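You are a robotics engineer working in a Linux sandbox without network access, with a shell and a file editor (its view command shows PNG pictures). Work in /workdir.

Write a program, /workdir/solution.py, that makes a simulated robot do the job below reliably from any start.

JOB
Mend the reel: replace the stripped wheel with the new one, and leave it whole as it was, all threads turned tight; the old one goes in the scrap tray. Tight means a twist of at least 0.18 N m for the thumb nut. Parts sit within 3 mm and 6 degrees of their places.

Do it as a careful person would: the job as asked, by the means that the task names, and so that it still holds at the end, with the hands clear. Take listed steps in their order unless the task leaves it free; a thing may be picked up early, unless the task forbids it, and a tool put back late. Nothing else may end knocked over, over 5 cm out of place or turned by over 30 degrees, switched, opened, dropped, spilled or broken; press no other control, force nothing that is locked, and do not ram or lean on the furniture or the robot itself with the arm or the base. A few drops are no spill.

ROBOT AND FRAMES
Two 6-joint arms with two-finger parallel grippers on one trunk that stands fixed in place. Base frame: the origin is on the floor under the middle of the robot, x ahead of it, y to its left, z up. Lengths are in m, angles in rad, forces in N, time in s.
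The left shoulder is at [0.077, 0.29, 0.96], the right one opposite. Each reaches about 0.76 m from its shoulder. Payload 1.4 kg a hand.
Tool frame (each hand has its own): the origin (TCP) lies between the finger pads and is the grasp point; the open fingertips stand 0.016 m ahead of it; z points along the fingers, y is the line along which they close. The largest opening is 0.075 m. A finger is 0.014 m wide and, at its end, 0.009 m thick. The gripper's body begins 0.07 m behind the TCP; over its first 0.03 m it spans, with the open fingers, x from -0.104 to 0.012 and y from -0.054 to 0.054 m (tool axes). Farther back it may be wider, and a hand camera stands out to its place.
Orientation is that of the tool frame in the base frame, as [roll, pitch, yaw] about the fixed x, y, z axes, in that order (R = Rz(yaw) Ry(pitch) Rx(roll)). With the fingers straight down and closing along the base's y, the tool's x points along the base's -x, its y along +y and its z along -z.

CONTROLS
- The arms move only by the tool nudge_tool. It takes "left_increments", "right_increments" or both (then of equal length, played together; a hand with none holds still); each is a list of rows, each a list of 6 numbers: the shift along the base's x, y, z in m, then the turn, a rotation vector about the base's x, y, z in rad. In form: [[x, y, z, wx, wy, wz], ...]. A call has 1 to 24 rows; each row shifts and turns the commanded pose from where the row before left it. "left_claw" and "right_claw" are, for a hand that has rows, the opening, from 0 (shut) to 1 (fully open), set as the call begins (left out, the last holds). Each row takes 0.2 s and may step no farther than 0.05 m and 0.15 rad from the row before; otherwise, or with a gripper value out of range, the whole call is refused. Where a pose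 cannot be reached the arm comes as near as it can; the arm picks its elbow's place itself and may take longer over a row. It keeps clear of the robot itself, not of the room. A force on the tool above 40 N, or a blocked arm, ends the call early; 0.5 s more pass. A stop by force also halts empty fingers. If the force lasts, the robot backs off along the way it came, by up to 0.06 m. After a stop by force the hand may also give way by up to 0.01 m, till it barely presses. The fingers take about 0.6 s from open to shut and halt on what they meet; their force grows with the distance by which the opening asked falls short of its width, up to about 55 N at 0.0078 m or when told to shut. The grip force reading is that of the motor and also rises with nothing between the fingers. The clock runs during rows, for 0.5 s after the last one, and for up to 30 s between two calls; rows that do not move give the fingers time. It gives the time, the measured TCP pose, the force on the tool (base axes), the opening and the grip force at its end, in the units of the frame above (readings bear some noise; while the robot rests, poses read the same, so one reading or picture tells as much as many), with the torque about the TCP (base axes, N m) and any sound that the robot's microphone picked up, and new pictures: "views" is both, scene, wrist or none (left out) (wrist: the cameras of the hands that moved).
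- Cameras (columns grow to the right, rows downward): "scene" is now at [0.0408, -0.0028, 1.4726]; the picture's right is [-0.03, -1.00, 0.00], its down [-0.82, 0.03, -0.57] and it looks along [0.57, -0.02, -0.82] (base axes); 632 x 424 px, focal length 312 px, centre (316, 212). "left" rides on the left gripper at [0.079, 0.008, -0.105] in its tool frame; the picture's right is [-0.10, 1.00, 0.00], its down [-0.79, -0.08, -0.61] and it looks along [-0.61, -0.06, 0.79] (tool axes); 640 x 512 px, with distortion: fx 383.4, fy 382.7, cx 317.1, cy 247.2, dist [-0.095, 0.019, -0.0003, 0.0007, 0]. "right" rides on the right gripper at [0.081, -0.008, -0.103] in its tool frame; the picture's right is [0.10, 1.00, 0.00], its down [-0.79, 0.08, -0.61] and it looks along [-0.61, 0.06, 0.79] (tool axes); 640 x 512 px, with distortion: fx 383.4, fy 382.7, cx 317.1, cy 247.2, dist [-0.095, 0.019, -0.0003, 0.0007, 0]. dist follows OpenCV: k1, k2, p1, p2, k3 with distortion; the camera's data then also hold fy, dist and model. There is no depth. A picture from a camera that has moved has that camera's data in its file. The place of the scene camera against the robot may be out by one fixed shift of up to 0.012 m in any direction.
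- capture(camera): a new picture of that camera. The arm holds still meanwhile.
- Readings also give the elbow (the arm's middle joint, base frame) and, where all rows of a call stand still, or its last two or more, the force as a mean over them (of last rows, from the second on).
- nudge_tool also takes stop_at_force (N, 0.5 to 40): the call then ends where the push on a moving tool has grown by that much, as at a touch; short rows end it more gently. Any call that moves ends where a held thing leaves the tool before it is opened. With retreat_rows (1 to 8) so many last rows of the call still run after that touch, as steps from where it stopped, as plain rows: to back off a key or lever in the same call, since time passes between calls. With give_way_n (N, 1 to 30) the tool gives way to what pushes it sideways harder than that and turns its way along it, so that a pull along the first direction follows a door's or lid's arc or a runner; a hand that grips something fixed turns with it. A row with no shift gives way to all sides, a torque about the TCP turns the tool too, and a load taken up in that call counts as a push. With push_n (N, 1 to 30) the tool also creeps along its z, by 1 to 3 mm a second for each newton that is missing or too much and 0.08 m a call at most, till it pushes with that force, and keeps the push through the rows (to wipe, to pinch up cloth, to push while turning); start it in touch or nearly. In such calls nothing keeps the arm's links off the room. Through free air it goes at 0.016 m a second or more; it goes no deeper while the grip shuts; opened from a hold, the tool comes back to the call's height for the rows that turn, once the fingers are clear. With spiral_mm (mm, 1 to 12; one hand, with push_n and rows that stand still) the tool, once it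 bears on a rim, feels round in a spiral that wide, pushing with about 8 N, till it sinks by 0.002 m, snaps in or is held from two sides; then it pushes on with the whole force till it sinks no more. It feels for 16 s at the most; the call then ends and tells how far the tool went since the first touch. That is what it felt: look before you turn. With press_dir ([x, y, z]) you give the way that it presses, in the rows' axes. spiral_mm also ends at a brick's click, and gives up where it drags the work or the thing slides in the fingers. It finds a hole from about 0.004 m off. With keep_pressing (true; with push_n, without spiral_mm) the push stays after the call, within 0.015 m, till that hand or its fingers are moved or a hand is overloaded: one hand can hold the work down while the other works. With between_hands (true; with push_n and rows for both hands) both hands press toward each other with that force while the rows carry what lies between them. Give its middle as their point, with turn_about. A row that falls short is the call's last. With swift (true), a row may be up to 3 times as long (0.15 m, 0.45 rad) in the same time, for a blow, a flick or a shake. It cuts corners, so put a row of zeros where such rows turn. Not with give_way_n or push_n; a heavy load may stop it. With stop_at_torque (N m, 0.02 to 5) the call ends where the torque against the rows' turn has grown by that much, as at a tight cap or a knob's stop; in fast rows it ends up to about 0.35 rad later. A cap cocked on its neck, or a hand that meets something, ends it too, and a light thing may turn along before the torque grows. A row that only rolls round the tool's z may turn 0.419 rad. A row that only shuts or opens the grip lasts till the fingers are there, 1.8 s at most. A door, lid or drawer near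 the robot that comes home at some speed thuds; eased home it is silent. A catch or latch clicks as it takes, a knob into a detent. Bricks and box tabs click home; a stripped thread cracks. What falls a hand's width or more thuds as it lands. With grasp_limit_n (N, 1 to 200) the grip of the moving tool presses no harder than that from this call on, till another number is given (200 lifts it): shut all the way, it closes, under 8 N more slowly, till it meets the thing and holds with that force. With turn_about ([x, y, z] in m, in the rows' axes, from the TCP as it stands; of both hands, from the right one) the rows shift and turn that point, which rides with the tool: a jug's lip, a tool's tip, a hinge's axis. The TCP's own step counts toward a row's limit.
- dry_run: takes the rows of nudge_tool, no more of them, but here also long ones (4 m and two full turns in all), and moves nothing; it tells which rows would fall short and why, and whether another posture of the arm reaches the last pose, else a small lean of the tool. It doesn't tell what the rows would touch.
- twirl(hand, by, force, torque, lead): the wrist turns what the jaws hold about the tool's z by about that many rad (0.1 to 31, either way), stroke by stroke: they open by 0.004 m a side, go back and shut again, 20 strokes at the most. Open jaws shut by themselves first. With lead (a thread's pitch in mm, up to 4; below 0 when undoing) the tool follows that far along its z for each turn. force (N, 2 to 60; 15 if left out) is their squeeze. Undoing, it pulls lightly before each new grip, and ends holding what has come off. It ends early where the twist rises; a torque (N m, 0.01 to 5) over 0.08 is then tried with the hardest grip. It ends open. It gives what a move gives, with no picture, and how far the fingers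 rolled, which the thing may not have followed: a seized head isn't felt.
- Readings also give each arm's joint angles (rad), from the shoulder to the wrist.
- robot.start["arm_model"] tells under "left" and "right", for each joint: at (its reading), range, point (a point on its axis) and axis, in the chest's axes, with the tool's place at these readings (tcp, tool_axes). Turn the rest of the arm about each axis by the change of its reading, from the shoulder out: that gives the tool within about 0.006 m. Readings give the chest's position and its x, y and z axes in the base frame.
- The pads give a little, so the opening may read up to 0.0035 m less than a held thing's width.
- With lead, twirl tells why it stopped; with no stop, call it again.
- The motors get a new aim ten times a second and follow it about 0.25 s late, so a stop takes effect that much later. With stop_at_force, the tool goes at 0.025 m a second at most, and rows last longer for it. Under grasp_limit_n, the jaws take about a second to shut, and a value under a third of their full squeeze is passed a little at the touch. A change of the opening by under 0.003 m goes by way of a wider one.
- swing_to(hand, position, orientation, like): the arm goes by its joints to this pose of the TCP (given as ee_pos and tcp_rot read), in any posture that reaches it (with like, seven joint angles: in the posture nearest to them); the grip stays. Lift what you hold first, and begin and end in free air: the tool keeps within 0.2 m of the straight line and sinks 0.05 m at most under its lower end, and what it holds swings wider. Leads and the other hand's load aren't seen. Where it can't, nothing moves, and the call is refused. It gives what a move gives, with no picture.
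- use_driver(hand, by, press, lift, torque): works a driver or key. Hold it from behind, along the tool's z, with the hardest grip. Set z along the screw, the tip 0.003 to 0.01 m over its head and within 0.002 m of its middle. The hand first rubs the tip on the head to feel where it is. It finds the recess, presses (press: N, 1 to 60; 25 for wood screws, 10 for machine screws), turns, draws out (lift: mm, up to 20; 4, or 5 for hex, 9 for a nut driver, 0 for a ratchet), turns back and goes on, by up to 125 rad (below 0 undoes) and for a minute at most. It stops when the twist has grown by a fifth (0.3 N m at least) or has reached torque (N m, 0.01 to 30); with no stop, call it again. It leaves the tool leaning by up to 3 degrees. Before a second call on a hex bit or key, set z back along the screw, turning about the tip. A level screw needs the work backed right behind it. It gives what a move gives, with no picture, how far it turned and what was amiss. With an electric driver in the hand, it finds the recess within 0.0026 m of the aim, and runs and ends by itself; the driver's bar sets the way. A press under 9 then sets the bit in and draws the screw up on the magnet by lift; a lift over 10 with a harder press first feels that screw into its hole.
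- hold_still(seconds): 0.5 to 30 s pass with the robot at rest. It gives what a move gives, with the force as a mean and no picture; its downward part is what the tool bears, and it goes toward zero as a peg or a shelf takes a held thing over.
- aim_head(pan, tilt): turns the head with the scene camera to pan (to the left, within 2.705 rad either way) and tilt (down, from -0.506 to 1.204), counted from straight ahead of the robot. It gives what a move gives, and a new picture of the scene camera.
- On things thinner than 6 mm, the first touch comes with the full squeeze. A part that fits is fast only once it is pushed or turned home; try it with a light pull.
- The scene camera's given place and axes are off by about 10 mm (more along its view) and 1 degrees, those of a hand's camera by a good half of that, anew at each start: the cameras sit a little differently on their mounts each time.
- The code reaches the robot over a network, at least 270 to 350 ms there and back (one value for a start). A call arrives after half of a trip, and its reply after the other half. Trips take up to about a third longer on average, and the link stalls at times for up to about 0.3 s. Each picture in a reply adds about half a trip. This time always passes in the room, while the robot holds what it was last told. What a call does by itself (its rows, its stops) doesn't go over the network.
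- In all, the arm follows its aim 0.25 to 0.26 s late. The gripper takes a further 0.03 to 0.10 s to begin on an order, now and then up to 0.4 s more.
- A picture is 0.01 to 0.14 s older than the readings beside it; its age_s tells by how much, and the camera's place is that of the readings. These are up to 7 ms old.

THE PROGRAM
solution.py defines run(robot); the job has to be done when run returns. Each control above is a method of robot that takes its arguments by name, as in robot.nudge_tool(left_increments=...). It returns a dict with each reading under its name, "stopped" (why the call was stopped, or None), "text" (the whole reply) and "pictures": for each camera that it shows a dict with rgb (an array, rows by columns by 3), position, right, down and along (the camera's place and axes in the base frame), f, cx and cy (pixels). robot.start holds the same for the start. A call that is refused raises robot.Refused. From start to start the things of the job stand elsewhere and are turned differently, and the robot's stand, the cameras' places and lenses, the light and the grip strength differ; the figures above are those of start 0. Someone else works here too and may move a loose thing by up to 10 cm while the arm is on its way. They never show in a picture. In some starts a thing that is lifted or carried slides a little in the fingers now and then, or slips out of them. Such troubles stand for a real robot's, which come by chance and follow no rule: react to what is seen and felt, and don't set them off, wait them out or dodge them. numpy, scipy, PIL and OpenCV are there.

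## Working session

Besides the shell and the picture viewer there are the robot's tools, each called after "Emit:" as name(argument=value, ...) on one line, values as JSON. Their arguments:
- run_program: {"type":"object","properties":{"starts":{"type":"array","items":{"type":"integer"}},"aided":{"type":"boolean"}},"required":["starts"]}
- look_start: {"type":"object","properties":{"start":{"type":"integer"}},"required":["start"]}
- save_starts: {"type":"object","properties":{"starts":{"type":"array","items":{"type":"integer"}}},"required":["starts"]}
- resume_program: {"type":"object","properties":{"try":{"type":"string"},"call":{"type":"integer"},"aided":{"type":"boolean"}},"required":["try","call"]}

Start 0 reads:
clock: 0.0
left_ee_pos: [0.3057, 0.1334, 0.9713]
left_tcp_rot: [-3.141, 0.002, 3.134]
left_force: [-0.7, 0.0, -0.5]
left_ft_torque: [0.01, 0.02, 0.02]
left_width: 0.0749
left_finger_force: 0.0
left_joint angles: [0.524, 0.236, 0.0, 1.595, 1.309, 1.573, 0.517]
left_elbow: [0.1305, 0.2567, 1.2186]
right_ee_pos: [0.3151, -0.1136, 0.971]
right_tcp_rot: [-3.138, 0.009, -3.134]
right_force: [-0.1, -0.6, 1.0]
right_ft_torque: [0.02, -0.02, 0.01]
right_width: 0.0751
right_finger_force: 0.0
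right_joint angles: [0.562, 0.304, 0.0, 1.508, 1.325, 1.578, 0.555]
right_elbow: [0.1428, -0.2479, 1.2139]
chest position: [-0.0001, 0.0, 0.9601]
chest axes: [[1.0, 0.0, 0.0], [0.0, 1.0, 0.0], [0.0, 0.0, 1.0]]
head pan, tilt: [-0.033, 0.969]
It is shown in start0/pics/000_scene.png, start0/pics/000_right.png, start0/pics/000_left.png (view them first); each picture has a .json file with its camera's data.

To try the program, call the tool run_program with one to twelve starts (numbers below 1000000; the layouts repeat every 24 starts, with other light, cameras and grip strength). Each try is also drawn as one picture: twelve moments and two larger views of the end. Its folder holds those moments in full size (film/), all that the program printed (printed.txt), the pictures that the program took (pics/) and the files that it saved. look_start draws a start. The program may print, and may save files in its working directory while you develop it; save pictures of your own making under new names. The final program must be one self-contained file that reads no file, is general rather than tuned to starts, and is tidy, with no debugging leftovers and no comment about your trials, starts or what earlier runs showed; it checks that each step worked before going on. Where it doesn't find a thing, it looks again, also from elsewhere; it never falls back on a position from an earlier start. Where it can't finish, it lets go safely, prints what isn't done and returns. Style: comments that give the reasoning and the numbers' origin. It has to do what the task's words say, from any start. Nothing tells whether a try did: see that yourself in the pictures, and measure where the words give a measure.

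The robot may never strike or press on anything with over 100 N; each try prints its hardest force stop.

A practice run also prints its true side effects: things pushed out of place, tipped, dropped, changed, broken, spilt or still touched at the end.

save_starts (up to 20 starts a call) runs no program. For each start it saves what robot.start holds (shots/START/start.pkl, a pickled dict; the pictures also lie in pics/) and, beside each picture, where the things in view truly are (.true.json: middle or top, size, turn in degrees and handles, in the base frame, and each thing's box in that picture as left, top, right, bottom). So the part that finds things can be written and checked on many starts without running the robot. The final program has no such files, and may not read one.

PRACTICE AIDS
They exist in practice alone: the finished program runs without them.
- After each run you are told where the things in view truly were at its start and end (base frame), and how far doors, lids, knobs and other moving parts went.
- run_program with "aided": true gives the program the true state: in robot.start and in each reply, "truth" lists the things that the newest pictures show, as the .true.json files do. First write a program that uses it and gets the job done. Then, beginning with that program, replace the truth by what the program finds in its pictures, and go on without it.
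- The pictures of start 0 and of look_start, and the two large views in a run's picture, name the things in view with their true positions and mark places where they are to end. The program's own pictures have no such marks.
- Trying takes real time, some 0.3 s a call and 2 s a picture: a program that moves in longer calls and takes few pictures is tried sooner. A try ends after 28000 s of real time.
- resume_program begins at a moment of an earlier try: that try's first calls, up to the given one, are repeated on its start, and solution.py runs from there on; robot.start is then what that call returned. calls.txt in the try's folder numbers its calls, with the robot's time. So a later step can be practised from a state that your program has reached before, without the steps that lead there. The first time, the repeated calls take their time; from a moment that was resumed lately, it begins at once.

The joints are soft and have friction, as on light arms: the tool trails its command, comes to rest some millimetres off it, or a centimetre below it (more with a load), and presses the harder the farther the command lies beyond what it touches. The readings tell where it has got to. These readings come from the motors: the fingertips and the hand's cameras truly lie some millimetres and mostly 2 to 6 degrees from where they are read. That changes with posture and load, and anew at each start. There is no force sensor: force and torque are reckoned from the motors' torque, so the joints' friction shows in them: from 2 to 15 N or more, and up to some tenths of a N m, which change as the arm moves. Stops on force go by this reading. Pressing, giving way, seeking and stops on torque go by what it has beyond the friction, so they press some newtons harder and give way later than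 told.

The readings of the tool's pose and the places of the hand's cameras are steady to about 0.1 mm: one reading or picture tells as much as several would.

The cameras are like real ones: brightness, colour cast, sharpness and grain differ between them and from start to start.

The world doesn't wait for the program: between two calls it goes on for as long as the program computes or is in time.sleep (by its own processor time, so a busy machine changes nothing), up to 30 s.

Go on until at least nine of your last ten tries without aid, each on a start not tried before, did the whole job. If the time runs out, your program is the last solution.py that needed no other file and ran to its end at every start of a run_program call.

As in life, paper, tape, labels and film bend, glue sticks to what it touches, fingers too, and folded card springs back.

```bash
cd /workdir; ls -laR . | head -50; for f in start0/pics/*.json; do echo $f; cat $f; echo; done
```

```text
.:
total 16
drwxr-xr-x  4 agent agent 4096 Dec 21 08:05 .
drwxr-xr-x 22 root  root  4096 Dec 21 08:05 ..
drwxr-xr-x  2 agent agent 4096 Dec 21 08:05 pics
drwxr-xr-x  3 agent agent 4096 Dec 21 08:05 start0

./pics:
total 8
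drwxr-xr-x 2 agent agent 4096 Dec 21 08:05 .
drwxr-xr-x 4 agent agent 4096 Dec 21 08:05 ..

./start0:
total 12
drwxr-xr-x 3 agent agent 4096 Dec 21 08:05 .
drwxr-xr-x 4 agent agent 4096 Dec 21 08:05 ..
drwxr-xr-x 2 agent agent 4096 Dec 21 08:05 pics

./start0/pics:
total 1100
drwxr-xr-x 2 agent agent   4096 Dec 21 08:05 .
drwxr-xr-x 3 agent agent   4096 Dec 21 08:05 ..
-rw-r--r-- 1 agent agent    277 Jan  1  1970 000_left.json
-rw-r--r-- 1 agent agent 364115 Jan  1  1970 000_left.png
-rw-r--r-- 1 agent agent    276 Jan  1  1970 000_right.json
-rw-r--r-- 1 agent agent 417456 Jan  1  1970 000_right.png
-rw-r--r-- 1 agent agent    200 Jan  1  1970 000_scene.json
-rw-r--r-- 1 agent agent 321044 Jan  1  1970 000_scene.png
start0/pics/000_left.json
{"position": [0.2257, 0.1427, 1.0755], "right": [0.1047, 0.9945, -0.0002], "down": [0.7856, -0.0826, 0.6133], "along": [0.6098, -0.0644, -0.7899], "f": 383.4, "cx": 317.1, "cy": 247.2, "fy": 382.7, "dist": [-0.095, 0.019, -0.0003, 0.0007, 0], "model": "radial", "age_s": 0.093}
start0/pics/000_right.json
{"position": [0.2325, -0.1207, 1.0735], "right": [-0.103, 0.9947, -0.0043], "down": [0.7813, 0.0836, 0.6185], "along": [0.6156, 0.0603, -0.7857], "f": 383.4, "cx": 317.1, "cy": 247.2, "fy": 382.7, "dist": [-0.095, 0.019, -0.0003, 0.0007, 0], "model": "radial", "age_s": 0.088}
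start0/pics/000_scene.json
{"position": [0.0408, -0.0028, 1.4726], "right": [-0.0324, -0.9995, 0.0], "down": [-0.8241, 0.0267, -0.5659], "along": [0.5656, -0.0183, -0.8245], "f": 311.8, "cx": 316.0, "cy": 212.0, "age_s": 0.081}
```

View /workdir/start0/pics/000_scene.png

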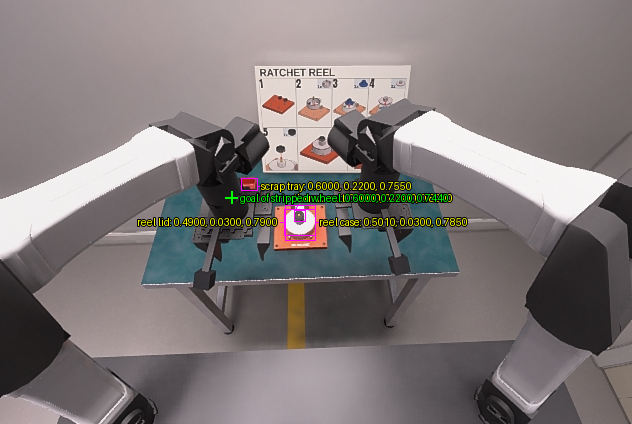

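View /workdir/start0/pics/000_right.png

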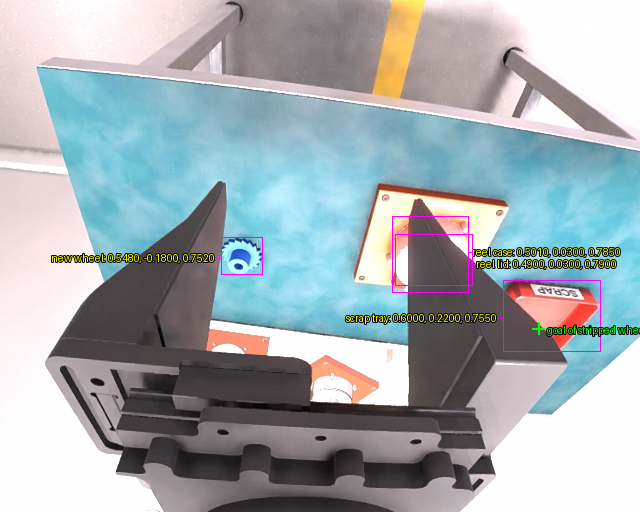

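View /workdir/start0/pics/000_left.png

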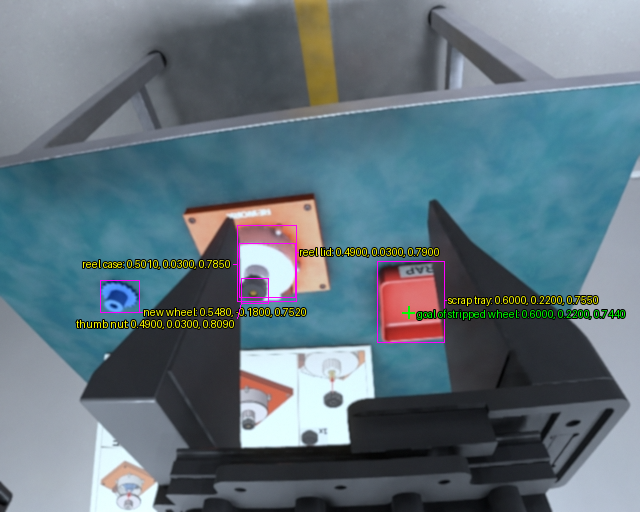

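Emit:
save_starts(starts=[0,1,2,3,4,5,6,7,8,9,10,11])

```text
shots/0: start.pkl, pics/000_scene.true.json, pics/000_right.true.json, pics/000_left.true.json
shots/1: start.pkl, pics/000_scene.true.json, pics/000_right.true.json, pics/000_left.true.json
shots/2: start.pkl, pics/000_scene.true.json, pics/000_right.true.json, pics/000_left.true.json
shots/3: start.pkl, pics/000_scene.true.json, pics/000_right.true.json, pics/000_left.true.json
shots/4: start.pkl, pics/000_scene.true.json, pics/000_right.true.json, pics/000_left.true.json
shots/5: start.pkl, pics/000_scene.true.json, pics/000_right.true.json, pics/000_left.true.json
shots/6: start.pkl, pics/000_scene.true.json, pics/000_right.true.json, pics/000_left.true.json
shots/7: start.pkl, pics/000_scene.true.json, pics/000_right.true.json, pics/000_left.true.json
shots/8: start.pkl, pics/000_scene.true.json, pics/000_right.true.json, pics/000_left.true.json
shots/9: start.pkl, pics/000_scene.true.json, pics/000_right.true.json, pics/000_left.true.json
shots/10: start.pkl, pics/000_scene.true.json, pics/000_right.true.json, pics/000_left.true.json
shots/11: start.pkl, pics/000_scene.true.json, pics/000_right.true.json, pics/000_left.true.json
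```

Emit:
look_start(start=1)

```text
clock: 0.0
left_ee_pos: [0.3202, 0.1022, 0.9712]
left_tcp_rot: [3.138, 0.01, -3.142]
left_force: [-0.4, -0.1, 0.0]
left_ft_torque: [-0.01, 0.02, 0.04]
left_width: 0.075
left_finger_force: 0.0
left_joint angles: [0.579, 0.344, 0.0, 1.454, 1.337, 1.58, 0.579]
left_elbow: [0.1509, 0.2365, 1.2095]
right_ee_pos: [0.3587, -0.2318, 0.9714]
right_tcp_rot: [3.136, -0.019, -3.14]
right_force: [-0.5, -0.1, -0.3]
right_ft_torque: [0.04, 0.01, 0.0]
right_width: 0.0749
right_finger_force: 0.1
right_joint angles: [0.192, 0.312, 0.0, 1.499, 1.347, 1.562, 0.19]
right_elbow: [0.1599, -0.2807, 1.209]
chest position: [0.0001, -0.0001, 0.9599]
chest axes: [[1.0, 0.0, 0.0], [0.0, 1.0, 0.0], [0.0, 0.0, 1.0]]
head pan, tilt: [-0.084, 0.97]
pictures: runs/002_start1/pics/000_scene.png, runs/002_start1/pics/000_right.png, runs/002_start1/pics/000_left.png
```

```bash
cd /workdir; cat shots/0/pics/000_left.true.json; echo; cat shots/0/pics/000_scene.true.json; echo; python3 -c "
import pickle
d=pickle.load(open('shots/0/start.pkl','rb'))
for k,v in d.items():
    if k=='pictures':
        for c,p in v.items(): print(c,{a:(b if a!='rgb' else b.shape) for a,b in p.items()})
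    else: print(k,v)
"; nproc; free -g; python3 -V; pip list 2>/dev/null
```

```text
{"time_s": 0.0, "things": [{"name": "reel case", "centre": [0.501, 0.03, 0.785], "size": [0.08, 0.102, 0.062], "yaw": -90.0, "tilt": 0, "foot_top_z": [0.754, 0.816], "box": [237, 225, 296, 301]}, {"name": "new wheel", "centre": [0.548, -0.18, 0.752], "size": [0.049, 0.049, 0.025], "yaw": 139.0, "tilt": 0, "foot_top_z": [0.74, 0.765], "box": [100, 280, 139, 312]}, {"name": "reel lid", "centre": [0.49, 0.03, 0.79], "size": [0.08, 0.08, 0.023], "yaw": -90.0, "tilt": 0, "foot_top_z": [0.779, 0.802], "box": [239, 243, 295, 297]}, {"name": "thumb nut", "centre": [0.49, 0.03, 0.809], "size": [0.028, 0.028, 0.015], "yaw": -90.0, "tilt": 0, "foot_top_z": [0.802, 0.817], "box": [241, 278, 268, 303]}, {"name": "scrap tray", "top": [0.6, 0.22, 0.744], "size": [0.114, 0.114], "yaw": -90.0}, {"name": "scrap tray", "centre": [0.6, 0.22, 0.755], "size": [0.12, 0.12, 0.03], "yaw": -90.0, "tilt": 0, "foot_top_z": [0.74, 0.77], "box": [377, 261, 444, 342]}]}
{"time_s": 0.0, "things": [{"name": "reel case", "centre": [0.501, 0.03, 0.785], "size": [0.08, 0.102, 0.062], "yaw": -90.0, "tilt": 0, "foot_top_z": [0.754, 0.816], "box": [285, 205, 315, 240]}, {"name": "new wheel", "centre": [0.548, -0.18, 0.752], "size": [0.049, 0.049, 0.025], "yaw": 139.0, "tilt": 0, "foot_top_z": [0.74, 0.765]}, {"name": "reel lid", "centre": [0.49, 0.03, 0.79], "size": [0.08, 0.08, 0.023], "yaw": -90.0, "tilt": 0, "foot_top_z": [0.779, 0.802], "box": [284, 209, 315, 235]}, {"name": "thumb nut", "centre": [0.49, 0.03, 0.809], "size": [0.028, 0.028, 0.015], "yaw": -90.0, "tilt": 0, "foot_top_z": [0.802, 0.817], "box": [294, 210, 305, 221]}, {"name": "scrap tray", "top": [0.6, 0.22, 0.744], "size": [0.114, 0.114], "yaw": -90.0}, {"name":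 "scrap tray", "centre": [0.6, 0.22, 0.755], "size": [0.12, 0.12, 0.03], "yaw": -90.0, "tilt": 0, "foot_top_z": [0.74, 0.77], "box": [241, 178, 257, 190]}]}
stopped None
text clock: 0.0
left_ee_pos: [0.3057, 0.1334, 0.9713]
left_tcp_rot: [-3.141, 0.002, 3.134]
left_force: [-0.7, 0.0, -0.5]
left_ft_torque: [0.01, 0.02, 0.02]
left_width: 0.0749
left_finger_force: 0.0
left_joint angles: [0.524, 0.236, 0.0, 1.595, 1.309, 1.573, 0.517]
left_elbow: [0.1305, 0.2567, 1.2186]
right_ee_pos: [0.3151, -0.1136, 0.971]
right_tcp_rot: [-3.138, 0.009, -3.134]
right_force: [-0.1, -0.6, 1.0]
right_ft_torque: [0.02, -0.02, 0.01]
right_width: 0.0751
right_finger_force: 0.0
right_joint angles: [0.562, 0.304, 0.0, 1.508, 1.325, 1.578, 0.555]
right_elbow: [0.1428, -0.2479, 1.2139]
chest position: [-0.0001, 0.0, 0.9601]
chest axes: [[1.0, 0.0, 0.0], [0.0, 1.0, 0.0], [0.0, 0.0, 1.0]]
head pan, tilt: [-0.033, 0.969]
clock 0.0
left_ee_pos [0.3057, 0.1334, 0.9713]
left_tcp_rot [-3.141, 0.002, 3.134]
left_force [-0.7, 0.0, -0.5]
left_ft_torque [0.01, 0.02, 0.02]
left_width 0.0749
left_finger_force 0.0
left_joint angles [0.524, 0.236, 0.0, 1.595, 1.309, 1.573, 0.517]
left_elbow [0.1305, 0.2567, 1.2186]
right_ee_pos [0.3151, -0.1136, 0.971]
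right_tcp_rot [-3.138, 0.009, -3.134]
right_force [-0.1, -0.6, 1.0]
right_ft_torque [0.02, -0.02, 0.01]
right_width 0.0751
right_finger_force 0.0
right_joint angles [0.562, 0.304, 0.0, 1.508, 1.325, 1.578, 0.555]
right_elbow [0.1428, -0.2479, 1.2139]
chest position [-0.0001, 0.0, 0.9601]
chest axes [[1.0, 0.0, 0.0], [0.0, 1.0, 0.0], [0.0, 0.0, 1.0]]
head pan, tilt [-0.033, 0.969]
scene {'position': array([ 0.0408, -0.0028,  1.4726]), 'right': array([-0.0324, -0.9995,  0.    ]), 'down': array([-0.8241,  0.0267, -0.5659]), 'along': array([ 0.5656, -0.0183, -0.8245]), 'f': 311.8, 'cx': 316.0, 'cy': 212.0, 'age_s': 0.081, 'rgb': (424, 632, 3)}
right {'position': array([ 0.2325, -0.1207,  1.0735]), 'right': array([-0.103 ,  0.9947, -0.0043]), 'down': array([0.7813, 0.0836, 0.6185]), 'along': array([ 0.6156,  0.0603, -0.7857]), 'f': 383.4, 'cx': 317.1, 'cy': 247.2, 'fy': 382.7, 'dist': array([-0.095 ,  0.019 , -0.0003,  0.0007,  0.    ]), 'model': 'radial', 'age_s': 0.088, 'rgb': (512, 640, 3)}
left {'position': array([0.2257, 0.1427, 1.0755]), 'right': array([ 1.047e-01,  9.945e-01, -2.000e-04]), 'down': array([ 0.7856, -0.0826,  0.6133]), 'along': array([ 0.6098, -0.0644, -0.7899]), 'f': 383.4, 'cx': 317.1, 'cy': 247.2, 'fy': 382.7, 'dist': array([-0.095 ,  0.019 , -0.0003,  0.0007,  0.    ]), 'model': 'radial', 'age_s': 0.093, 'rgb': (512, 640, 3)}
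arm_model {'left': {'at': [0.5236, 0.23562, 0.0, 1.59523, 1.30935, 1.57219, 0.51714], 'range': [[-2.58309, 3.01942], [-1.53589, 2.05949], [0.0, 0.0], [0.03491, 3.05433], [-1.53589, 1.53589], [0.03491, 3.10669], [-2.05949, 2.05949]], 'point': [[0.06, 0.3, -0.0409], [0.0773, 0.29, 0.0], [0.0773, 0.29, 0.0], [0.1307, 0.2592, 0.2567], [0.3491, 0.133, 0.2517], [0.3834, 0.1133, 0.1777], [0.3492, 0.133, 0.1424]], 'axis': [[0.0, 0.0, -1.0], [0.5001, 0.866, 0.0], [0.0, 0.0, 0.0], [0.5001, 0.866, 0.0], [0.5001, 0.866, 0.0], [0.866, -0.5001, 0.0013], [-0.0018, -0.0005, 1.0]], 'slides': [False, False, False, False, False, False, False], 'tcp': [0.3055, 0.1334, 0.0113], 'tool_axes': [[-1.0, 0.0066, -0.0018], [0.0066, 1.0, 0.0005], [0.0018, 0.0005, -1.0]]}, 'right': {'at': [0.5613, 0.30404, 0.0, 1.50779, 1.32401, 1.57778, 0.55501], 'range': [[-2.58309, 3.01942], [-1.53589, 2.05949], [0.0, 0.0], [0.03491, 3.05433], [-1.53589, 1.53589], [0.03491, 3.10669], [-2.05949, 2.05949]], 'point': [[0.06, -0.3, -0.0409], [0.0769, -0.2893, 0.0], [0.0769, -0.2893, 0.0], [0.1438, -0.2473, 0.2519], [0.3574, -0.113, 0.2517], [0.3912, -0.0917, 0.1779], [0.358, -0.1129, 0.1424]], 'axis': [[0.0, 0.0, 1.0], [-0.5323, 0.8465, 0.0], [0.0, 0.0, 0.0], [-0.5323, 0.8465, 0.0], [-0.5323, 0.8465, 0.0], [-0.8465, -0.5323, -0.0057], [0.0085, -0.0028, -1.0]], 'slides': [False, False, False, False, False, False, False], 'tcp': [0.3151, -0.1135, 0.011], 'tool_axes': [[-0.9999, -0.0063, -0.0085], [-0.0062, 1.0, -0.0029], [0.0085, -0.0028, -1.0]]}}
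2
               total        used        free      shared  buff/cache   available
Mem:               3           0           3           0           0           3
Swap:              0           0           0
Python 3.13.15
```

View /workdir/runs/002_start1/pics/000_scene.png

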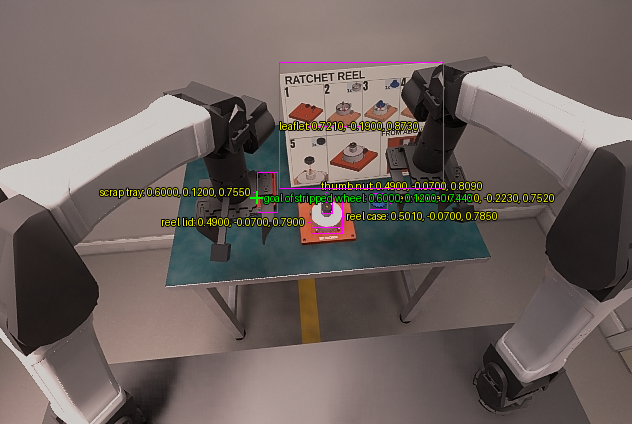

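Emit:
save_starts(starts=[12,13,14,15,16,17,18,19,20,21,22,23])

```text
shots/12: start.pkl, pics/000_scene.true.json, pics/000_right.true.json, pics/000_left.true.json
shots/13: start.pkl, pics/000_scene.true.json, pics/000_right.true.json, pics/000_left.true.json
shots/14: start.pkl, pics/000_scene.true.json, pics/000_right.true.json, pics/000_left.true.json
shots/15: start.pkl, pics/000_scene.true.json, pics/000_right.true.json, pics/000_left.true.json
shots/16: start.pkl, pics/000_scene.true.json, pics/000_right.true.json, pics/000_left.true.json
shots/17: start.pkl, pics/000_scene.true.json, pics/000_right.true.json, pics/000_left.true.json
shots/18: start.pkl, pics/000_scene.true.json, pics/000_right.true.json, pics/000_left.true.json
shots/19: start.pkl, pics/000_scene.true.json, pics/000_right.true.json, pics/000_left.true.json
shots/20: start.pkl, pics/000_scene.true.json, pics/000_right.true.json, pics/000_left.true.json
shots/21: start.pkl, pics/000_scene.true.json, pics/000_right.true.json, pics/000_left.true.json
shots/22: start.pkl, pics/000_scene.true.json, pics/000_right.true.json, pics/000_left.true.json
shots/23: start.pkl, pics/000_scene.true.json, pics/000_right.true.json, pics/000_left.true.json
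```

```bash
cd /workdir; cat > tab.py <<'E'
import json,glob,pickle
for s in range(24):
    th={}
    for f in glob.glob(f'shots/{s}/pics/*.true.json'):
        for t in json.load(open(f))['things']:
            if 'centre' in t: th[t['name']]=t
    d=pickle.load(open(f'shots/{s}/start.pkl','rb'))
    print(s, d['left_ee_pos'], d['right_ee_pos'], d['head pan, tilt'], d['chest position'])
    for k,t in sorted(th.items()): print('    ',k,t['centre'],t['size'],t['yaw'],t.get('foot_top_z'))
E
python3 tab.py; python3 -c "
import numpy,scipy,cv2,PIL;print(numpy.__version__,scipy.__version__,cv2.__version__,PIL.__version__)"
```

```text
0 [0.3057, 0.1334, 0.9713] [0.3151, -0.1136, 0.971] [-0.033, 0.969] [-0.0001, 0.0, 0.9601]
     new wheel [0.548, -0.18, 0.752] [0.049, 0.049, 0.025] 139.0 [0.74, 0.765]
     reel case [0.501, 0.03, 0.785] [0.08, 0.102, 0.062] -90.0 [0.754, 0.816]
     reel lid [0.49, 0.03, 0.79] [0.08, 0.08, 0.023] -90.0 [0.779, 0.802]
     scrap tray [0.6, 0.22, 0.755] [0.12, 0.12, 0.03] -90.0 [0.74, 0.77]
     thumb nut [0.49, 0.03, 0.809] [0.028, 0.028, 0.015] -90.0 [0.802, 0.817]
1 [0.3202, 0.1022, 0.9712] [0.3587, -0.2318, 0.9714] [-0.084, 0.97] [0.0001, -0.0001, 0.9599]
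     leaflet [0.721, -0.19, 0.873] [0.42, 0.193, 0.265] -88.0 [0.74, 1.005]
     new wheel [0.548, -0.223, 0.752] [0.049, 0.049, 0.025] 80.0 [0.74, 0.765]
     reel case [0.501, -0.07, 0.785] [0.08, 0.102, 0.062] -90.0 [0.754, 0.816]
     reel lid [0.49, -0.07, 0.79] [0.08, 0.08, 0.023] -90.0 [0.779, 0.802]
     scrap tray [0.6, 0.12, 0.755] [0.12, 0.12, 0.03] -90.0 [0.74, 0.77]
     thumb nut [0.49, -0.07, 0.809] [0.028, 0.028, 0.015] -90.0 [0.802, 0.817]
2 [0.3033, 0.1402, 0.9718] [0.3142, -0.1149, 0.9709] [0.084, 0.962] [-0.0001, 0.0, 0.96]
     new wheel [0.611, -0.06, 0.752] [0.049, 0.049, 0.025] -140.0 [0.74, 0.765]
     reel case [0.501, 0.03, 0.785] [0.08, 0.102, 0.062] -90.0 [0.754, 0.816]
     reel lid [0.49, 0.03, 0.79] [0.08, 0.08, 0.023] -90.0 [0.779, 0.802]
     scrap tray [0.6, 0.22, 0.755] [0.12, 0.12, 0.03] -90.0 [0.74, 0.77]
     thumb nut [0.49, 0.03, 0.809] [0.028, 0.028, 0.015] -90.0 [0.802, 0.817]
3 [0.2686, 0.0576, 0.9716] [0.2767, -0.1871, 1.0258] [-0.25, 0.941] [-0.0, -0.0001, 0.9601]
     new wheel [0.45, -0.248, 0.752] [0.049, 0.049, 0.025] -26.0 [0.74, 0.765]
     reel case [0.501, -0.12, 0.785] [0.08, 0.102, 0.062] -90.0 [0.754, 0.816]
     reel lid [0.49, -0.12, 0.79] [0.08, 0.08, 0.023] -90.0 [0.779, 0.802]
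     scrap tray [0.6, 0.07, 0.755] [0.12, 0.12, 0.03] -90.0 [0.74, 0.77]
     thumb nut [0.49, -0.12, 0.809] [0.028, 0.028, 0.015] -90.0 [0.802, 0.817]
4 [0.274, 0.0153, 0.9727] [0.3051, -0.25, 0.9712] [-0.112, 0.979] [-0.0001, -0.0, 0.9601]
     new wheel [0.483, -0.319, 0.752] [0.049, 0.049, 0.025] 164.0 [0.74, 0.765]
     reel case [0.501, -0.17, 0.785] [0.08, 0.102, 0.062] -90.0 [0.754, 0.816]
     reel lid [0.49, -0.17, 0.79] [0.08, 0.08, 0.023] -90.0 [0.779, 0.802]
     scrap tray [0.6, 0.02, 0.755] [0.12, 0.12, 0.03] -90.0 [0.74, 0.77]
     thumb nut [0.49, -0.17, 0.809] [0.028, 0.028, 0.015] -90.0 [0.802, 0.817]
5 [0.2744, 0.0069, 0.9961] [0.2971, -0.2587, 0.9709] [-0.391, 1.052] [-0.0001, -0.0002, 0.9599]
     leaflet [0.651, -0.281, 0.873] [0.42, 0.193, 0.265] -100.0 [0.74, 1.005]
     new wheel [0.386, -0.32, 0.752] [0.049, 0.049, 0.025] 152.0 [0.74, 0.765]
     reel case [0.401, -0.17, 0.785] [0.08, 0.102, 0.062] -90.0 [0.754, 0.816]
     reel lid [0.39, -0.17, 0.79] [0.08, 0.08, 0.023] -90.0 [0.779, 0.802]
     scrap tray [0.5, 0.02, 0.755] [0.12, 0.12, 0.03] -90.0 [0.74, 0.77]
     thumb nut [0.39, -0.17, 0.809] [0.028, 0.028, 0.015] -90.0 [0.802, 0.817]
6 [0.2657, 0.0695, 1.0147] [0.2977, -0.1463, 1.0106] [-0.091, 0.97] [0.0001, 0.0, 0.9599]
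     new wheel [0.493, -0.207, 0.752] [0.049, 0.049, 0.025] 125.0 [0.74, 0.765]
     reel case [0.501, -0.07, 0.785] [0.08, 0.102, 0.062] -90.0 [0.754, 0.816]
     reel lid [0.49, -0.07, 0.79] [0.08, 0.08, 0.023] -90.0 [0.779, 0.802]
     scrap tray [0.6, 0.12, 0.755] [0.12, 0.12, 0.03] -90.0 [0.74, 0.77]
     thumb nut [0.49, -0.07, 0.809] [0.028, 0.028, 0.015] -90.0 [0.802, 0.817]
7 [0.266, 0.0591, 0.9724] [0.3102, -0.2444, 0.971] [-0.061, 0.969] [-0.0001, -0.0001, 0.9602]
     new wheel [0.595, -0.327, 0.752] [0.049, 0.049, 0.025] -149.0 [0.74, 0.765]
     reel case [0.501, -0.12, 0.785] [0.08, 0.102, 0.062] -90.0 [0.754, 0.816]
     reel lid [0.49, -0.12, 0.79] [0.08, 0.08, 0.023] -90.0 [0.779, 0.802]
     scrap tray [0.6, 0.07, 0.755] [0.12, 0.12, 0.03] -90.0 [0.74, 0.77]
     thumb nut [0.49, -0.12, 0.809] [0.028, 0.028, 0.015] -90.0 [0.802, 0.817]
8 [0.2703, 0.0359, 0.9707] [0.2902, -0.2662, 1.0073] [-0.433, 1.072] [0.0002, 0.0002, 0.9599]
     leaflet [0.612, -0.28, 0.873] [0.42, 0.193, 0.265] -88.0 [0.74, 1.005]
     new wheel [0.318, -0.293, 0.752] [0.049, 0.049, 0.025] 53.0 [0.74, 0.765]
     reel case [0.401, -0.17, 0.785] [0.08, 0.102, 0.062] -90.0 [0.754, 0.816]
     reel lid [0.39, -0.17, 0.79] [0.08, 0.08, 0.023] -90.0 [0.779, 0.802]
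     scrap tray [0.5, 0.02, 0.755] [0.12, 0.12, 0.03] -90.0 [0.74, 0.77]
     thumb nut [0.39, -0.17, 0.809] [0.028, 0.028, 0.015] -90.0 [0.802, 0.817]
9 [0.2603, 0.0789, 1.0154] [0.2791, -0.1822, 1.005] [0.093, 1.002] [-0.0, 0.0001, 0.9602]
     new wheel [0.395, -0.055, 0.752] [0.049, 0.049, 0.025] 39.0 [0.74, 0.765]
     reel case [0.501, -0.07, 0.785] [0.08, 0.102, 0.062] -90.0 [0.754, 0.816]
     reel lid [0.49, -0.07, 0.79] [0.08, 0.08, 0.023] -90.0 [0.779, 0.802]
     scrap tray [0.6, 0.12, 0.755] [0.12, 0.12, 0.03] -90.0 [0.74, 0.77]
     thumb nut [0.49, -0.07, 0.809] [0.028, 0.028, 0.015] -90.0 [0.802, 0.817]
10 [0.263, 0.0719, 1.0208] [0.3258, -0.2208, 0.971] [-0.054, 1.005] [0.0, -0.0, 0.96]
     leaflet [0.745, -0.236, 0.873] [0.42, 0.193, 0.265] -80.0 [0.74, 1.005]
     new wheel [0.407, -0.253, 0.752] [0.049, 0.049, 0.025] 147.0 [0.74, 0.765]
     reel case [0.501, -0.12, 0.785] [0.08, 0.102, 0.062] -90.0 [0.754, 0.816]
     reel lid [0.49, -0.12, 0.79] [0.08, 0.08, 0.023] -90.0 [0.779, 0.802]
     scrap tray [0.6, 0.07, 0.755] [0.12, 0.12, 0.03] -90.0 [0.74, 0.77]
     thumb nut [0.49, -0.12, 0.809] [0.028, 0.028, 0.015] -90.0 [0.802, 0.817]
11 [0.2687, 0.0603, 0.9984] [0.2978, -0.1508, 1.0292] [-0.229, 1.007] [0.0001, -0.0, 0.9601]
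     leaflet [0.671, -0.237, 0.873] [0.42, 0.193, 0.265] -133.0 [0.74, 1.005]
     new wheel [0.526, -0.145, 0.752] [0.049, 0.049, 0.025] -78.0 [0.74, 0.765]
     reel case [0.446, -0.05, 0.785] [0.08, 0.102, 0.062] -135.0 [0.754, 0.816]
     reel lid [0.438, -0.042, 0.79] [0.08, 0.08, 0.023] -135.0 [0.779, 0.802]
     thumb nut [0.438, -0.042, 0.809] [0.028, 0.028, 0.015] -135.0 [0.802, 0.817]
12 [0.2598, 0.0732, 0.9712] [0.2986, -0.1496, 0.9709] [0.178, 1.007] [-0.0002, 0.0001, 0.9599]
     new wheel [0.401, -0.07, 0.752] [0.049, 0.049, 0.025] 117.0 [0.74, 0.765]
     reel case [0.501, -0.07, 0.785] [0.08, 0.102, 0.062] -90.0 [0.754, 0.816]
     reel lid [0.49, -0.07, 0.79] [0.08, 0.08, 0.023] -90.0 [0.779, 0.802]
     scrap tray [0.6, 0.12, 0.755] [0.12, 0.12, 0.03] -90.0 [0.74, 0.77]
     thumb nut [0.49, -0.07, 0.809] [0.028, 0.028, 0.015] -90.0 [0.802, 0.817]
13 [0.2715, -0.0116, 0.9731] [0.3357, -0.2875, 0.9718] [-0.419, 1.045] [0.0, 0.0001, 0.9601]
     leaflet [0.698, -0.24, 0.873] [0.42, 0.193, 0.265] -90.0 [0.74, 1.005]
     new wheel [0.48, -0.322, 0.752] [0.049, 0.049, 0.025] 114.0 [0.74, 0.765]
     reel case [0.401, -0.17, 0.785] [0.08, 0.102, 0.062] -90.0 [0.754, 0.816]
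     reel lid [0.39, -0.17, 0.79] [0.08, 0.08, 0.023] -90.0 [0.779, 0.802]
     scrap tray [0.5, 0.02, 0.755] [0.12, 0.12, 0.03] -90.0 [0.74, 0.77]
     thumb nut [0.39, -0.17, 0.809] [0.028, 0.028, 0.015] -90.0 [0.802, 0.817]
14 [0.269, 0.0542, 0.9719] [0.2996, -0.1459, 0.9707] [-0.164, 0.981] [-0.0002, 0.0, 0.9599]
     new wheel [0.526, -0.205, 0.752] [0.049, 0.049, 0.025] 30.0 [0.74, 0.765]
     reel case [0.501, -0.07, 0.785] [0.08, 0.102, 0.062] -90.0 [0.754, 0.816]
     reel lid [0.49, -0.07, 0.79] [0.08, 0.08, 0.023] -90.0 [0.779, 0.802]
     scrap tray [0.6, 0.12, 0.755] [0.12, 0.12, 0.03] -90.0 [0.74, 0.77]
     thumb nut [0.49, -0.07, 0.809] [0.028, 0.028, 0.015] -90.0 [0.802, 0.817]
15 [0.2733, 0.0206, 0.9721] [0.268, -0.2886, 1.0242] [-0.452, 1.033] [-0.0002, -0.0, 0.96]
     leaflet [0.625, -0.333, 0.873] [0.42, 0.193, 0.265] -92.0 [0.74, 1.005]
     new wheel [0.418, -0.375, 0.752] [0.049, 0.049, 0.025] -134.0 [0.74, 0.765]
     reel case [0.401, -0.17, 0.785] [0.08, 0.102, 0.062] -90.0 [0.754, 0.816]
     reel lid [0.39, -0.17, 0.79] [0.08, 0.08, 0.023] -90.0 [0.779, 0.802]
     scrap tray [0.5, 0.02, 0.755] [0.12, 0.12, 0.03] -90.0 [0.74, 0.77]
     thumb nut [0.39, -0.17, 0.809] [0.028, 0.028, 0.015] -90.0 [0.802, 0.817]
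16 [0.2731, 0.0206, 0.9725] [0.2597, -0.295, 0.9703] [-0.182, 1.148] [-0.0, 0.0001, 0.9598]
     new wheel [0.488, -0.346, 0.752] [0.049, 0.049, 0.025] 115.0 [0.74, 0.765]
     reel case [0.451, -0.17, 0.785] [0.08, 0.102, 0.062] -90.0 [0.754, 0.816]
     reel lid [0.44, -0.17, 0.79] [0.08, 0.08, 0.023] -90.0 [0.779, 0.802]
     scrap tray [0.55, 0.02, 0.755] [0.12, 0.12, 0.03] -90.0 [0.74, 0.77]
     thumb nut [0.44, -0.17, 0.809] [0.028, 0.028, 0.015] -90.0 [0.802, 0.817]
17 [0.313, 0.1082, 0.971] [0.3229, -0.2272, 1.0169] [0.024, 0.967] [-0.0001, -0.0002, 0.96]
     new wheel [0.613, -0.096, 0.752] [0.049, 0.049, 0.025] -6.0 [0.74, 0.765]
     reel case [0.501, -0.12, 0.785] [0.08, 0.102, 0.062] -90.0 [0.754, 0.816]
     reel lid [0.49, -0.12, 0.79] [0.08, 0.08, 0.023] -90.0 [0.779, 0.802]
     scrap tray [0.6, 0.07, 0.755] [0.12, 0.12, 0.03] -90.0 [0.74, 0.77]
     thumb nut [0.49, -0.12, 0.809] [0.028, 0.028, 0.015] -90.0 [0.802, 0.817]
18 [0.2945, 0.1575, 1.0126] [0.3038, -0.1401, 1.0084] [0.016, 0.969] [-0.0001, -0.0002, 0.9601]
     new wheel [0.576, -0.165, 0.752] [0.049, 0.049, 0.025] 174.0 [0.74, 0.765]
     reel case [0.501, 0.03, 0.785] [0.08, 0.102, 0.062] -90.0 [0.754, 0.816]
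     reel lid [0.49, 0.03, 0.79] [0.08, 0.08, 0.023] -90.0 [0.779, 0.802]
     scrap tray [0.6, 0.22, 0.755] [0.12, 0.12, 0.03] -90.0 [0.74, 0.77]
     thumb nut [0.49, 0.03, 0.809] [0.028, 0.028, 0.015] -90.0 [0.802, 0.817]
19 [0.2719, -0.0095, 0.9735] [0.2946, -0.2633, 0.9944] [-0.244, 1.002] [-0.0001, 0.0, 0.9601]
     new wheel [0.465, -0.35, 0.752] [0.049, 0.049, 0.025] -17.0 [0.74, 0.765]
     reel case [0.451, -0.17, 0.785] [0.08, 0.102, 0.062] -90.0 [0.754, 0.816]
     reel lid [0.44, -0.17, 0.79] [0.08, 0.08, 0.023] -90.0 [0.779, 0.802]
     scrap tray [0.55, 0.02, 0.755] [0.12, 0.12, 0.03] -90.0 [0.74, 0.77]
     thumb nut [0.44, -0.17, 0.809] [0.028, 0.028, 0.015] -90.0 [0.802, 0.817]
20 [0.2838, 0.1751, 1.0306] [0.2676, -0.0729, 1.0166] [0.351, 0.991] [0.0, -0.0001, 0.9598]
     new wheel [0.623, 0.092, 0.752] [0.049, 0.049, 0.025] 156.0 [0.74, 0.765]
     reel case [0.501, 0.03, 0.785] [0.08, 0.102, 0.062] -90.0 [0.754, 0.816]
     reel lid [0.49, 0.03, 0.79] [0.08, 0.08, 0.023] -90.0 [0.779, 0.802]
     scrap tray [0.6, 0.22, 0.755] [0.12, 0.12, 0.03] -90.0 [0.74, 0.77]
     thumb nut [0.49, 0.03, 0.809] [0.028, 0.028, 0.015] -90.0 [0.802, 0.817]
21 [0.2732, 0.0228, 0.9723] [0.3087, -0.2454, 0.9711] [-0.185, 0.935] [-0.0001, 0.0, 0.96]
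     new wheel [0.587, -0.262, 0.752] [0.049, 0.049, 0.025] 101.0 [0.74, 0.765]
     reel case [0.501, -0.17, 0.785] [0.08, 0.102, 0.062] -90.0 [0.754, 0.816]
     reel lid [0.49, -0.17, 0.79] [0.08, 0.08, 0.023] -90.0 [0.779, 0.802]
     scrap tray [0.6, 0.02, 0.755] [0.12, 0.12, 0.03] -90.0 [0.74, 0.77]
     thumb nut [0.49, -0.17, 0.809] [0.028, 0.028, 0.015] -90.0 [0.802, 0.817]
22 [0.3171, 0.1, 0.9712] [0.347, -0.2384, 0.9707] [-0.204, 0.99] [-0.0001, -0.0001, 0.96]
     new wheel [0.502, -0.266, 0.752] [0.049, 0.049, 0.025] 125.0 [0.74, 0.765]
     reel case [0.501, -0.07, 0.785] [0.08, 0.102, 0.062] -90.0 [0.754, 0.816]
     reel lid [0.49, -0.07, 0.79] [0.08, 0.08, 0.023] -90.0 [0.779, 0.802]
     scrap tray [0.6, 0.12, 0.755] [0.12, 0.12, 0.03] -90.0 [0.74, 0.77]
     thumb nut [0.49, -0.07, 0.809] [0.028, 0.028, 0.015] -90.0 [0.802, 0.817]
23 [0.2729, 0.0281, 0.9727] [0.3232, -0.2746, 0.9708] [-0.157, 1.0] [-0.0, -0.0001, 0.9599]
     leaflet [0.743, -0.211, 0.873] [0.42, 0.193, 0.265] -90.0 [0.74, 1.005]
     new wheel [0.511, -0.324, 0.752] [0.049, 0.049, 0.025] -98.0 [0.74, 0.765]
     reel case [0.451, -0.17, 0.785] [0.08, 0.102, 0.062] -90.0 [0.754, 0.816]
     reel lid [0.44, -0.17, 0.79] [0.08, 0.08, 0.023] -90.0 [0.779, 0.802]
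     scrap tray [0.55, 0.02, 0.755] [0.12, 0.12, 0.03] -90.0 [0.74, 0.77]
     thumb nut [0.44, -0.17, 0.809] [0.028, 0.028, 0.015] -90.0 [0.802, 0.817]
2.3.5 1.16.1 4.12.0 12.3.0
```

```bash
cd /workdir; cat > mont.py <<'E'
import sys,cv2,numpy as np
def mont(files,out,cols=3,scale=1.0,crop=None,label=True):
    ims=[]
    for f in files:
        im=cv2.imread(f) if isinstance(f,str) else f
        if crop: im=im[crop[1]:crop[3],crop[0]:crop[2]]
        im=cv2.resize(im,None,fx=scale,fy=scale,interpolation=cv2.INTER_CUBIC if scale>1 else cv2.INTER_AREA)
        if label and isinstance(f,str): cv2.putText(im,'/'.join(f.split('/')[-3:]).replace('/pics','')[-34:],(3,14),0,0.45,(0,255,255),1)
        ims.append(im)
    h=max(i.shape[0] for i in ims);w=max(i.shape[1] for i in ims)
    rows=(len(ims)+cols-1)//cols
    M=np.zeros((rows*h,cols*w,3),np.uint8)
    for k,i in enumerate(ims): M[k//cols*h:k//cols*h+i.shape[0],k%cols*w:k%cols*w+i.shape[1]]=i
    cv2.imwrite(out,M)
if __name__=='__main__':
    import argparse
    p=argparse.ArgumentParser();p.add_argument('out');p.add_argument('files',nargs='+');p.add_argument('-c',type=int,default=3);p.add_argument('-s',type=float,default=1);p.add_argument('--crop',type=int,nargs=4)
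    a=p.parse_args();mont(a.files,a.out,a.c,a.s,a.crop)
E
mkdir -p v; ls shots/0/pics; python3 mont.py v/a.png shots/{1,5,8,9,11,13,17,20,23}/pics/000_scene.png -c 3 -s 1.5 --crop 130 30 530 330
```

```text
000_left.json
000_left.png
000_left.true.json
000_right.json
000_right.png
000_right.true.json
000_scene.json
000_scene.png
000_scene.true.json
```

View /workdir/v/a.png

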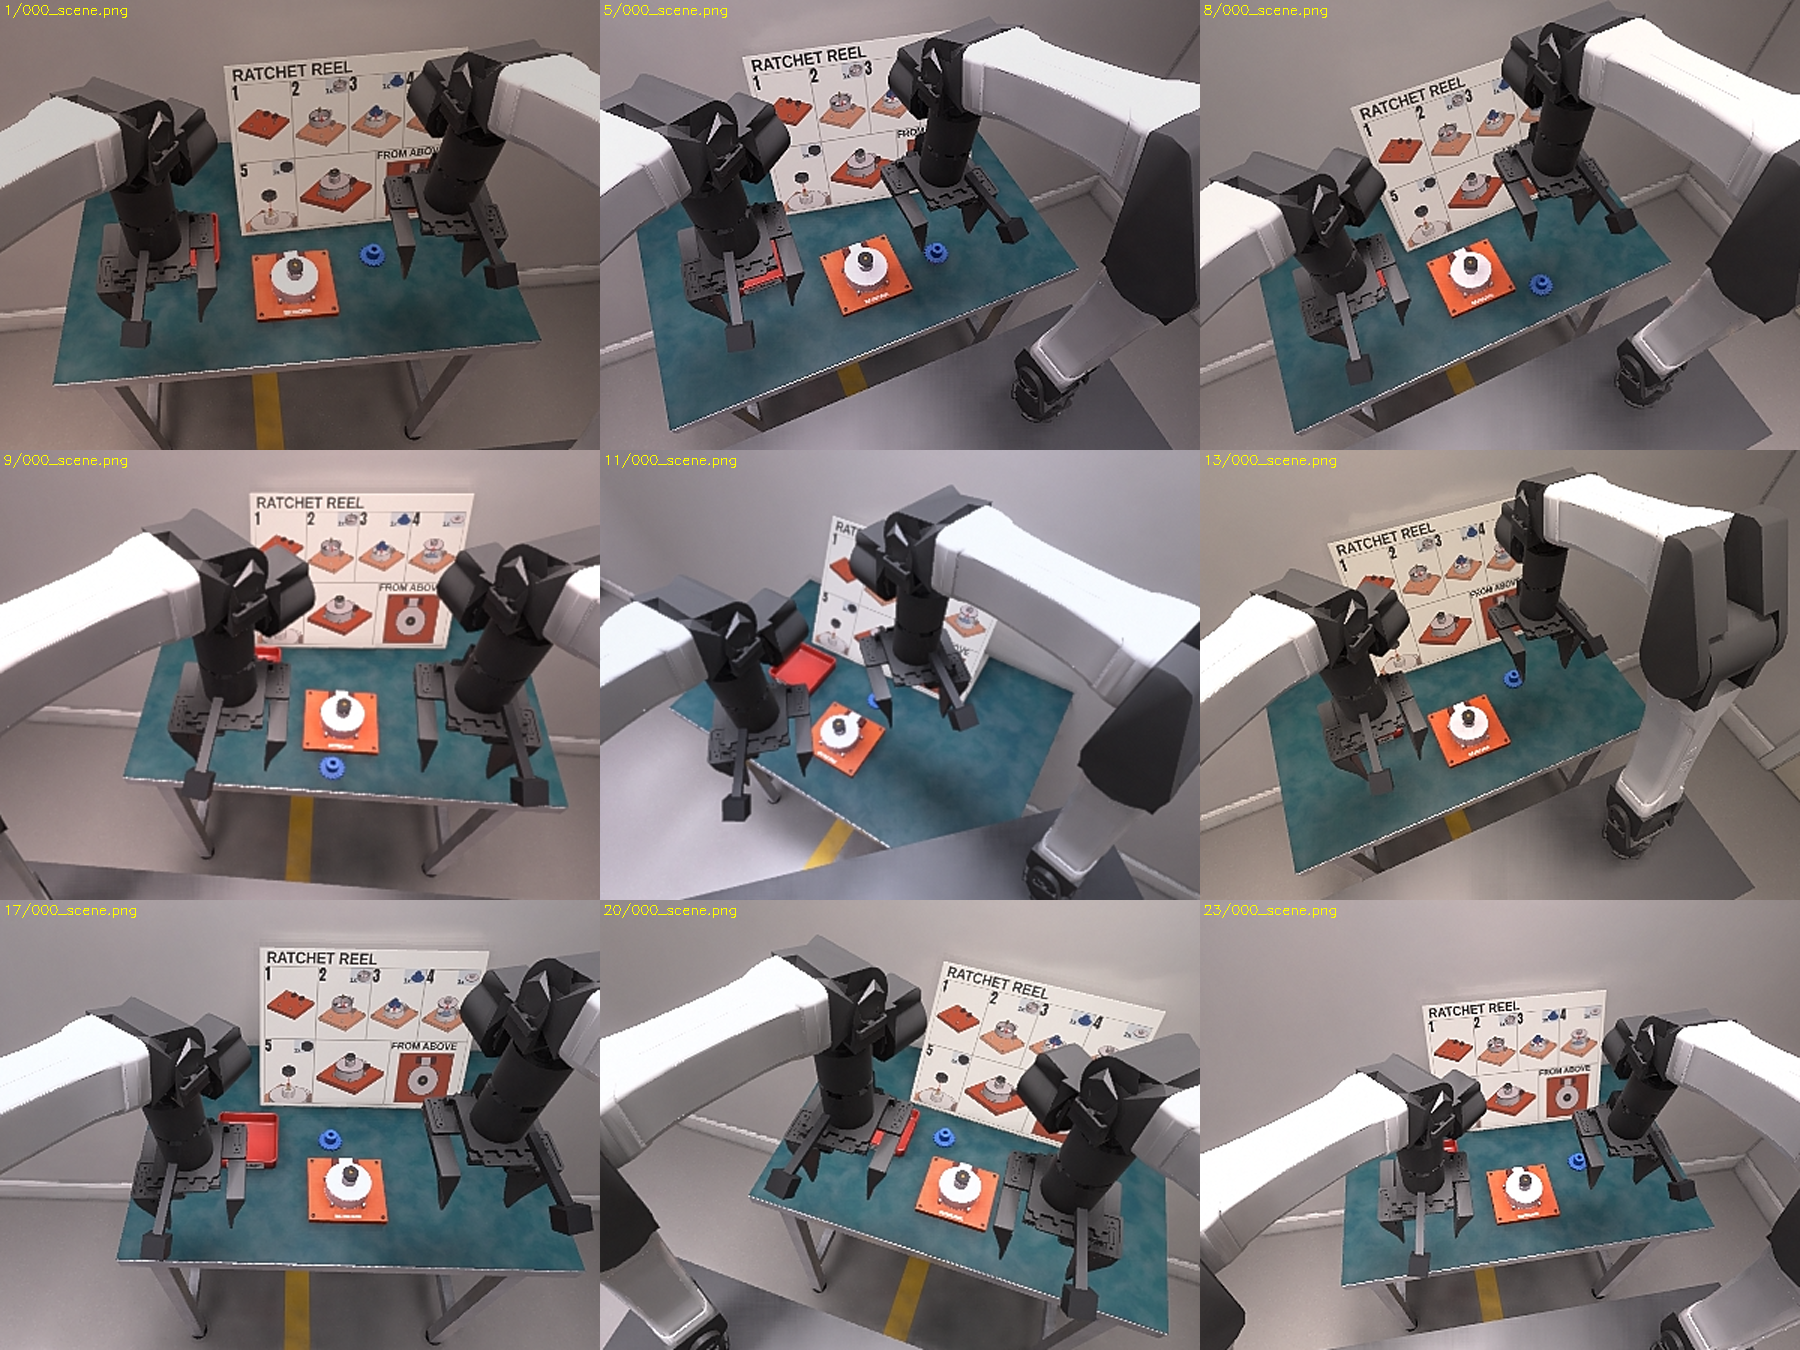

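```bash
cd /workdir; cat > solution.py <<'E'
import numpy as np, pickle
from scipy.spatial.transform import Rotation as Rot
DOWN=np.diag([-1.,1,-1])
def run(robot):
    st={'r':robot.start}
    def pose(h):
        r=st['r']; return np.array(r[h+'_ee_pos']),Rot.from_euler('xyz',r[h+'_tcp_rot']).as_matrix()
    def go(h,p,R,views='none',claw=None):
        p0,R0=pose(h); d=np.array(p)-p0; w=Rot.from_matrix(R@R0.T).as_rotvec()
        n=int(max(np.ceil(np.linalg.norm(d)/0.03),np.ceil(np.linalg.norm(w)/0.1),1))
        kw={h+'_increments':[list(np.r_[d,w]/n)]*n+[[0]*6]*2}
        if claw is not None: kw[h+'_claw']=claw
        st['r']=robot.nudge_tool(views=views,**kw)
        p1,R1=pose(h)
        print(h,'err',np.round((p1-p)*1000,1),np.round(np.degrees(Rot.from_matrix(R1@R.T).as_rotvec()),2),st['r'][h+'_force'],st['r']['stopped'])
        return st['r']
    print(robot.start.get('truth'))
    Ry=lambda a:Rot.from_euler('y',a,degrees=True).as_matrix()
    Rz=lambda a:Rot.from_euler('z',a,degrees=True).as_matrix()
    r=go('left',[0.3,0.35,1.0],DOWN)
    print(r['text'])
    r=go('right',[0.3,-0.35,1.0],DOWN,'scene')
    print(r.keys()); print(r.get('truth'))
    # leaflet
    go('right',[0.52,-0.19,0.98],Ry(-45)@DOWN,'wrist')
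    go('right',[0.58,-0.10,1.0],Ry(-45)@DOWN,'wrist')
    go('right',[0.58,-0.19,1.0],Ry(-45)@DOWN,'wrist')
    go('right',[0.58,-0.28,1.0],Ry(-45)@DOWN,'wrist')
    go('right',[0.58,-0.28,0.92],Ry(-45)@DOWN,'wrist')
    go('right',[0.58,-0.19,0.92],Ry(-45)@DOWN,'wrist')
    go('right',[0.58,-0.10,0.92],Ry(-45)@DOWN,'wrist')
    go('right',[0.49,-0.07,0.92],DOWN,'wrist')
    go('right',[0.49,-0.07,0.86],DOWN,'wrist')
    go('right',[0.52,-0.07,0.85],DOWN,'wrist')
    go('right',[0.49,-0.07,0.85],Rz(60)@DOWN,'wrist')
    go('right',[0.49,-0.07,0.85],Rz(110)@DOWN,'wrist')
    go('right',[0.49,-0.07,0.85],Rz(0)@DOWN,'wrist')
    go('right',[0.548,-0.223,0.85],Rz(0)@DOWN,'wrist')
    r=go('right',[0.548,-0.223,0.79],Rz(0)@DOWN,'wrist')
    print(r['text']); print(r.get('truth'))
    r=robot.capture(camera='right'); print(r.keys(), r['text'])
    r=go('right',[0.45,-0.223,0.95],Rz(0)@DOWN)
E
```

```text
(no output)
```

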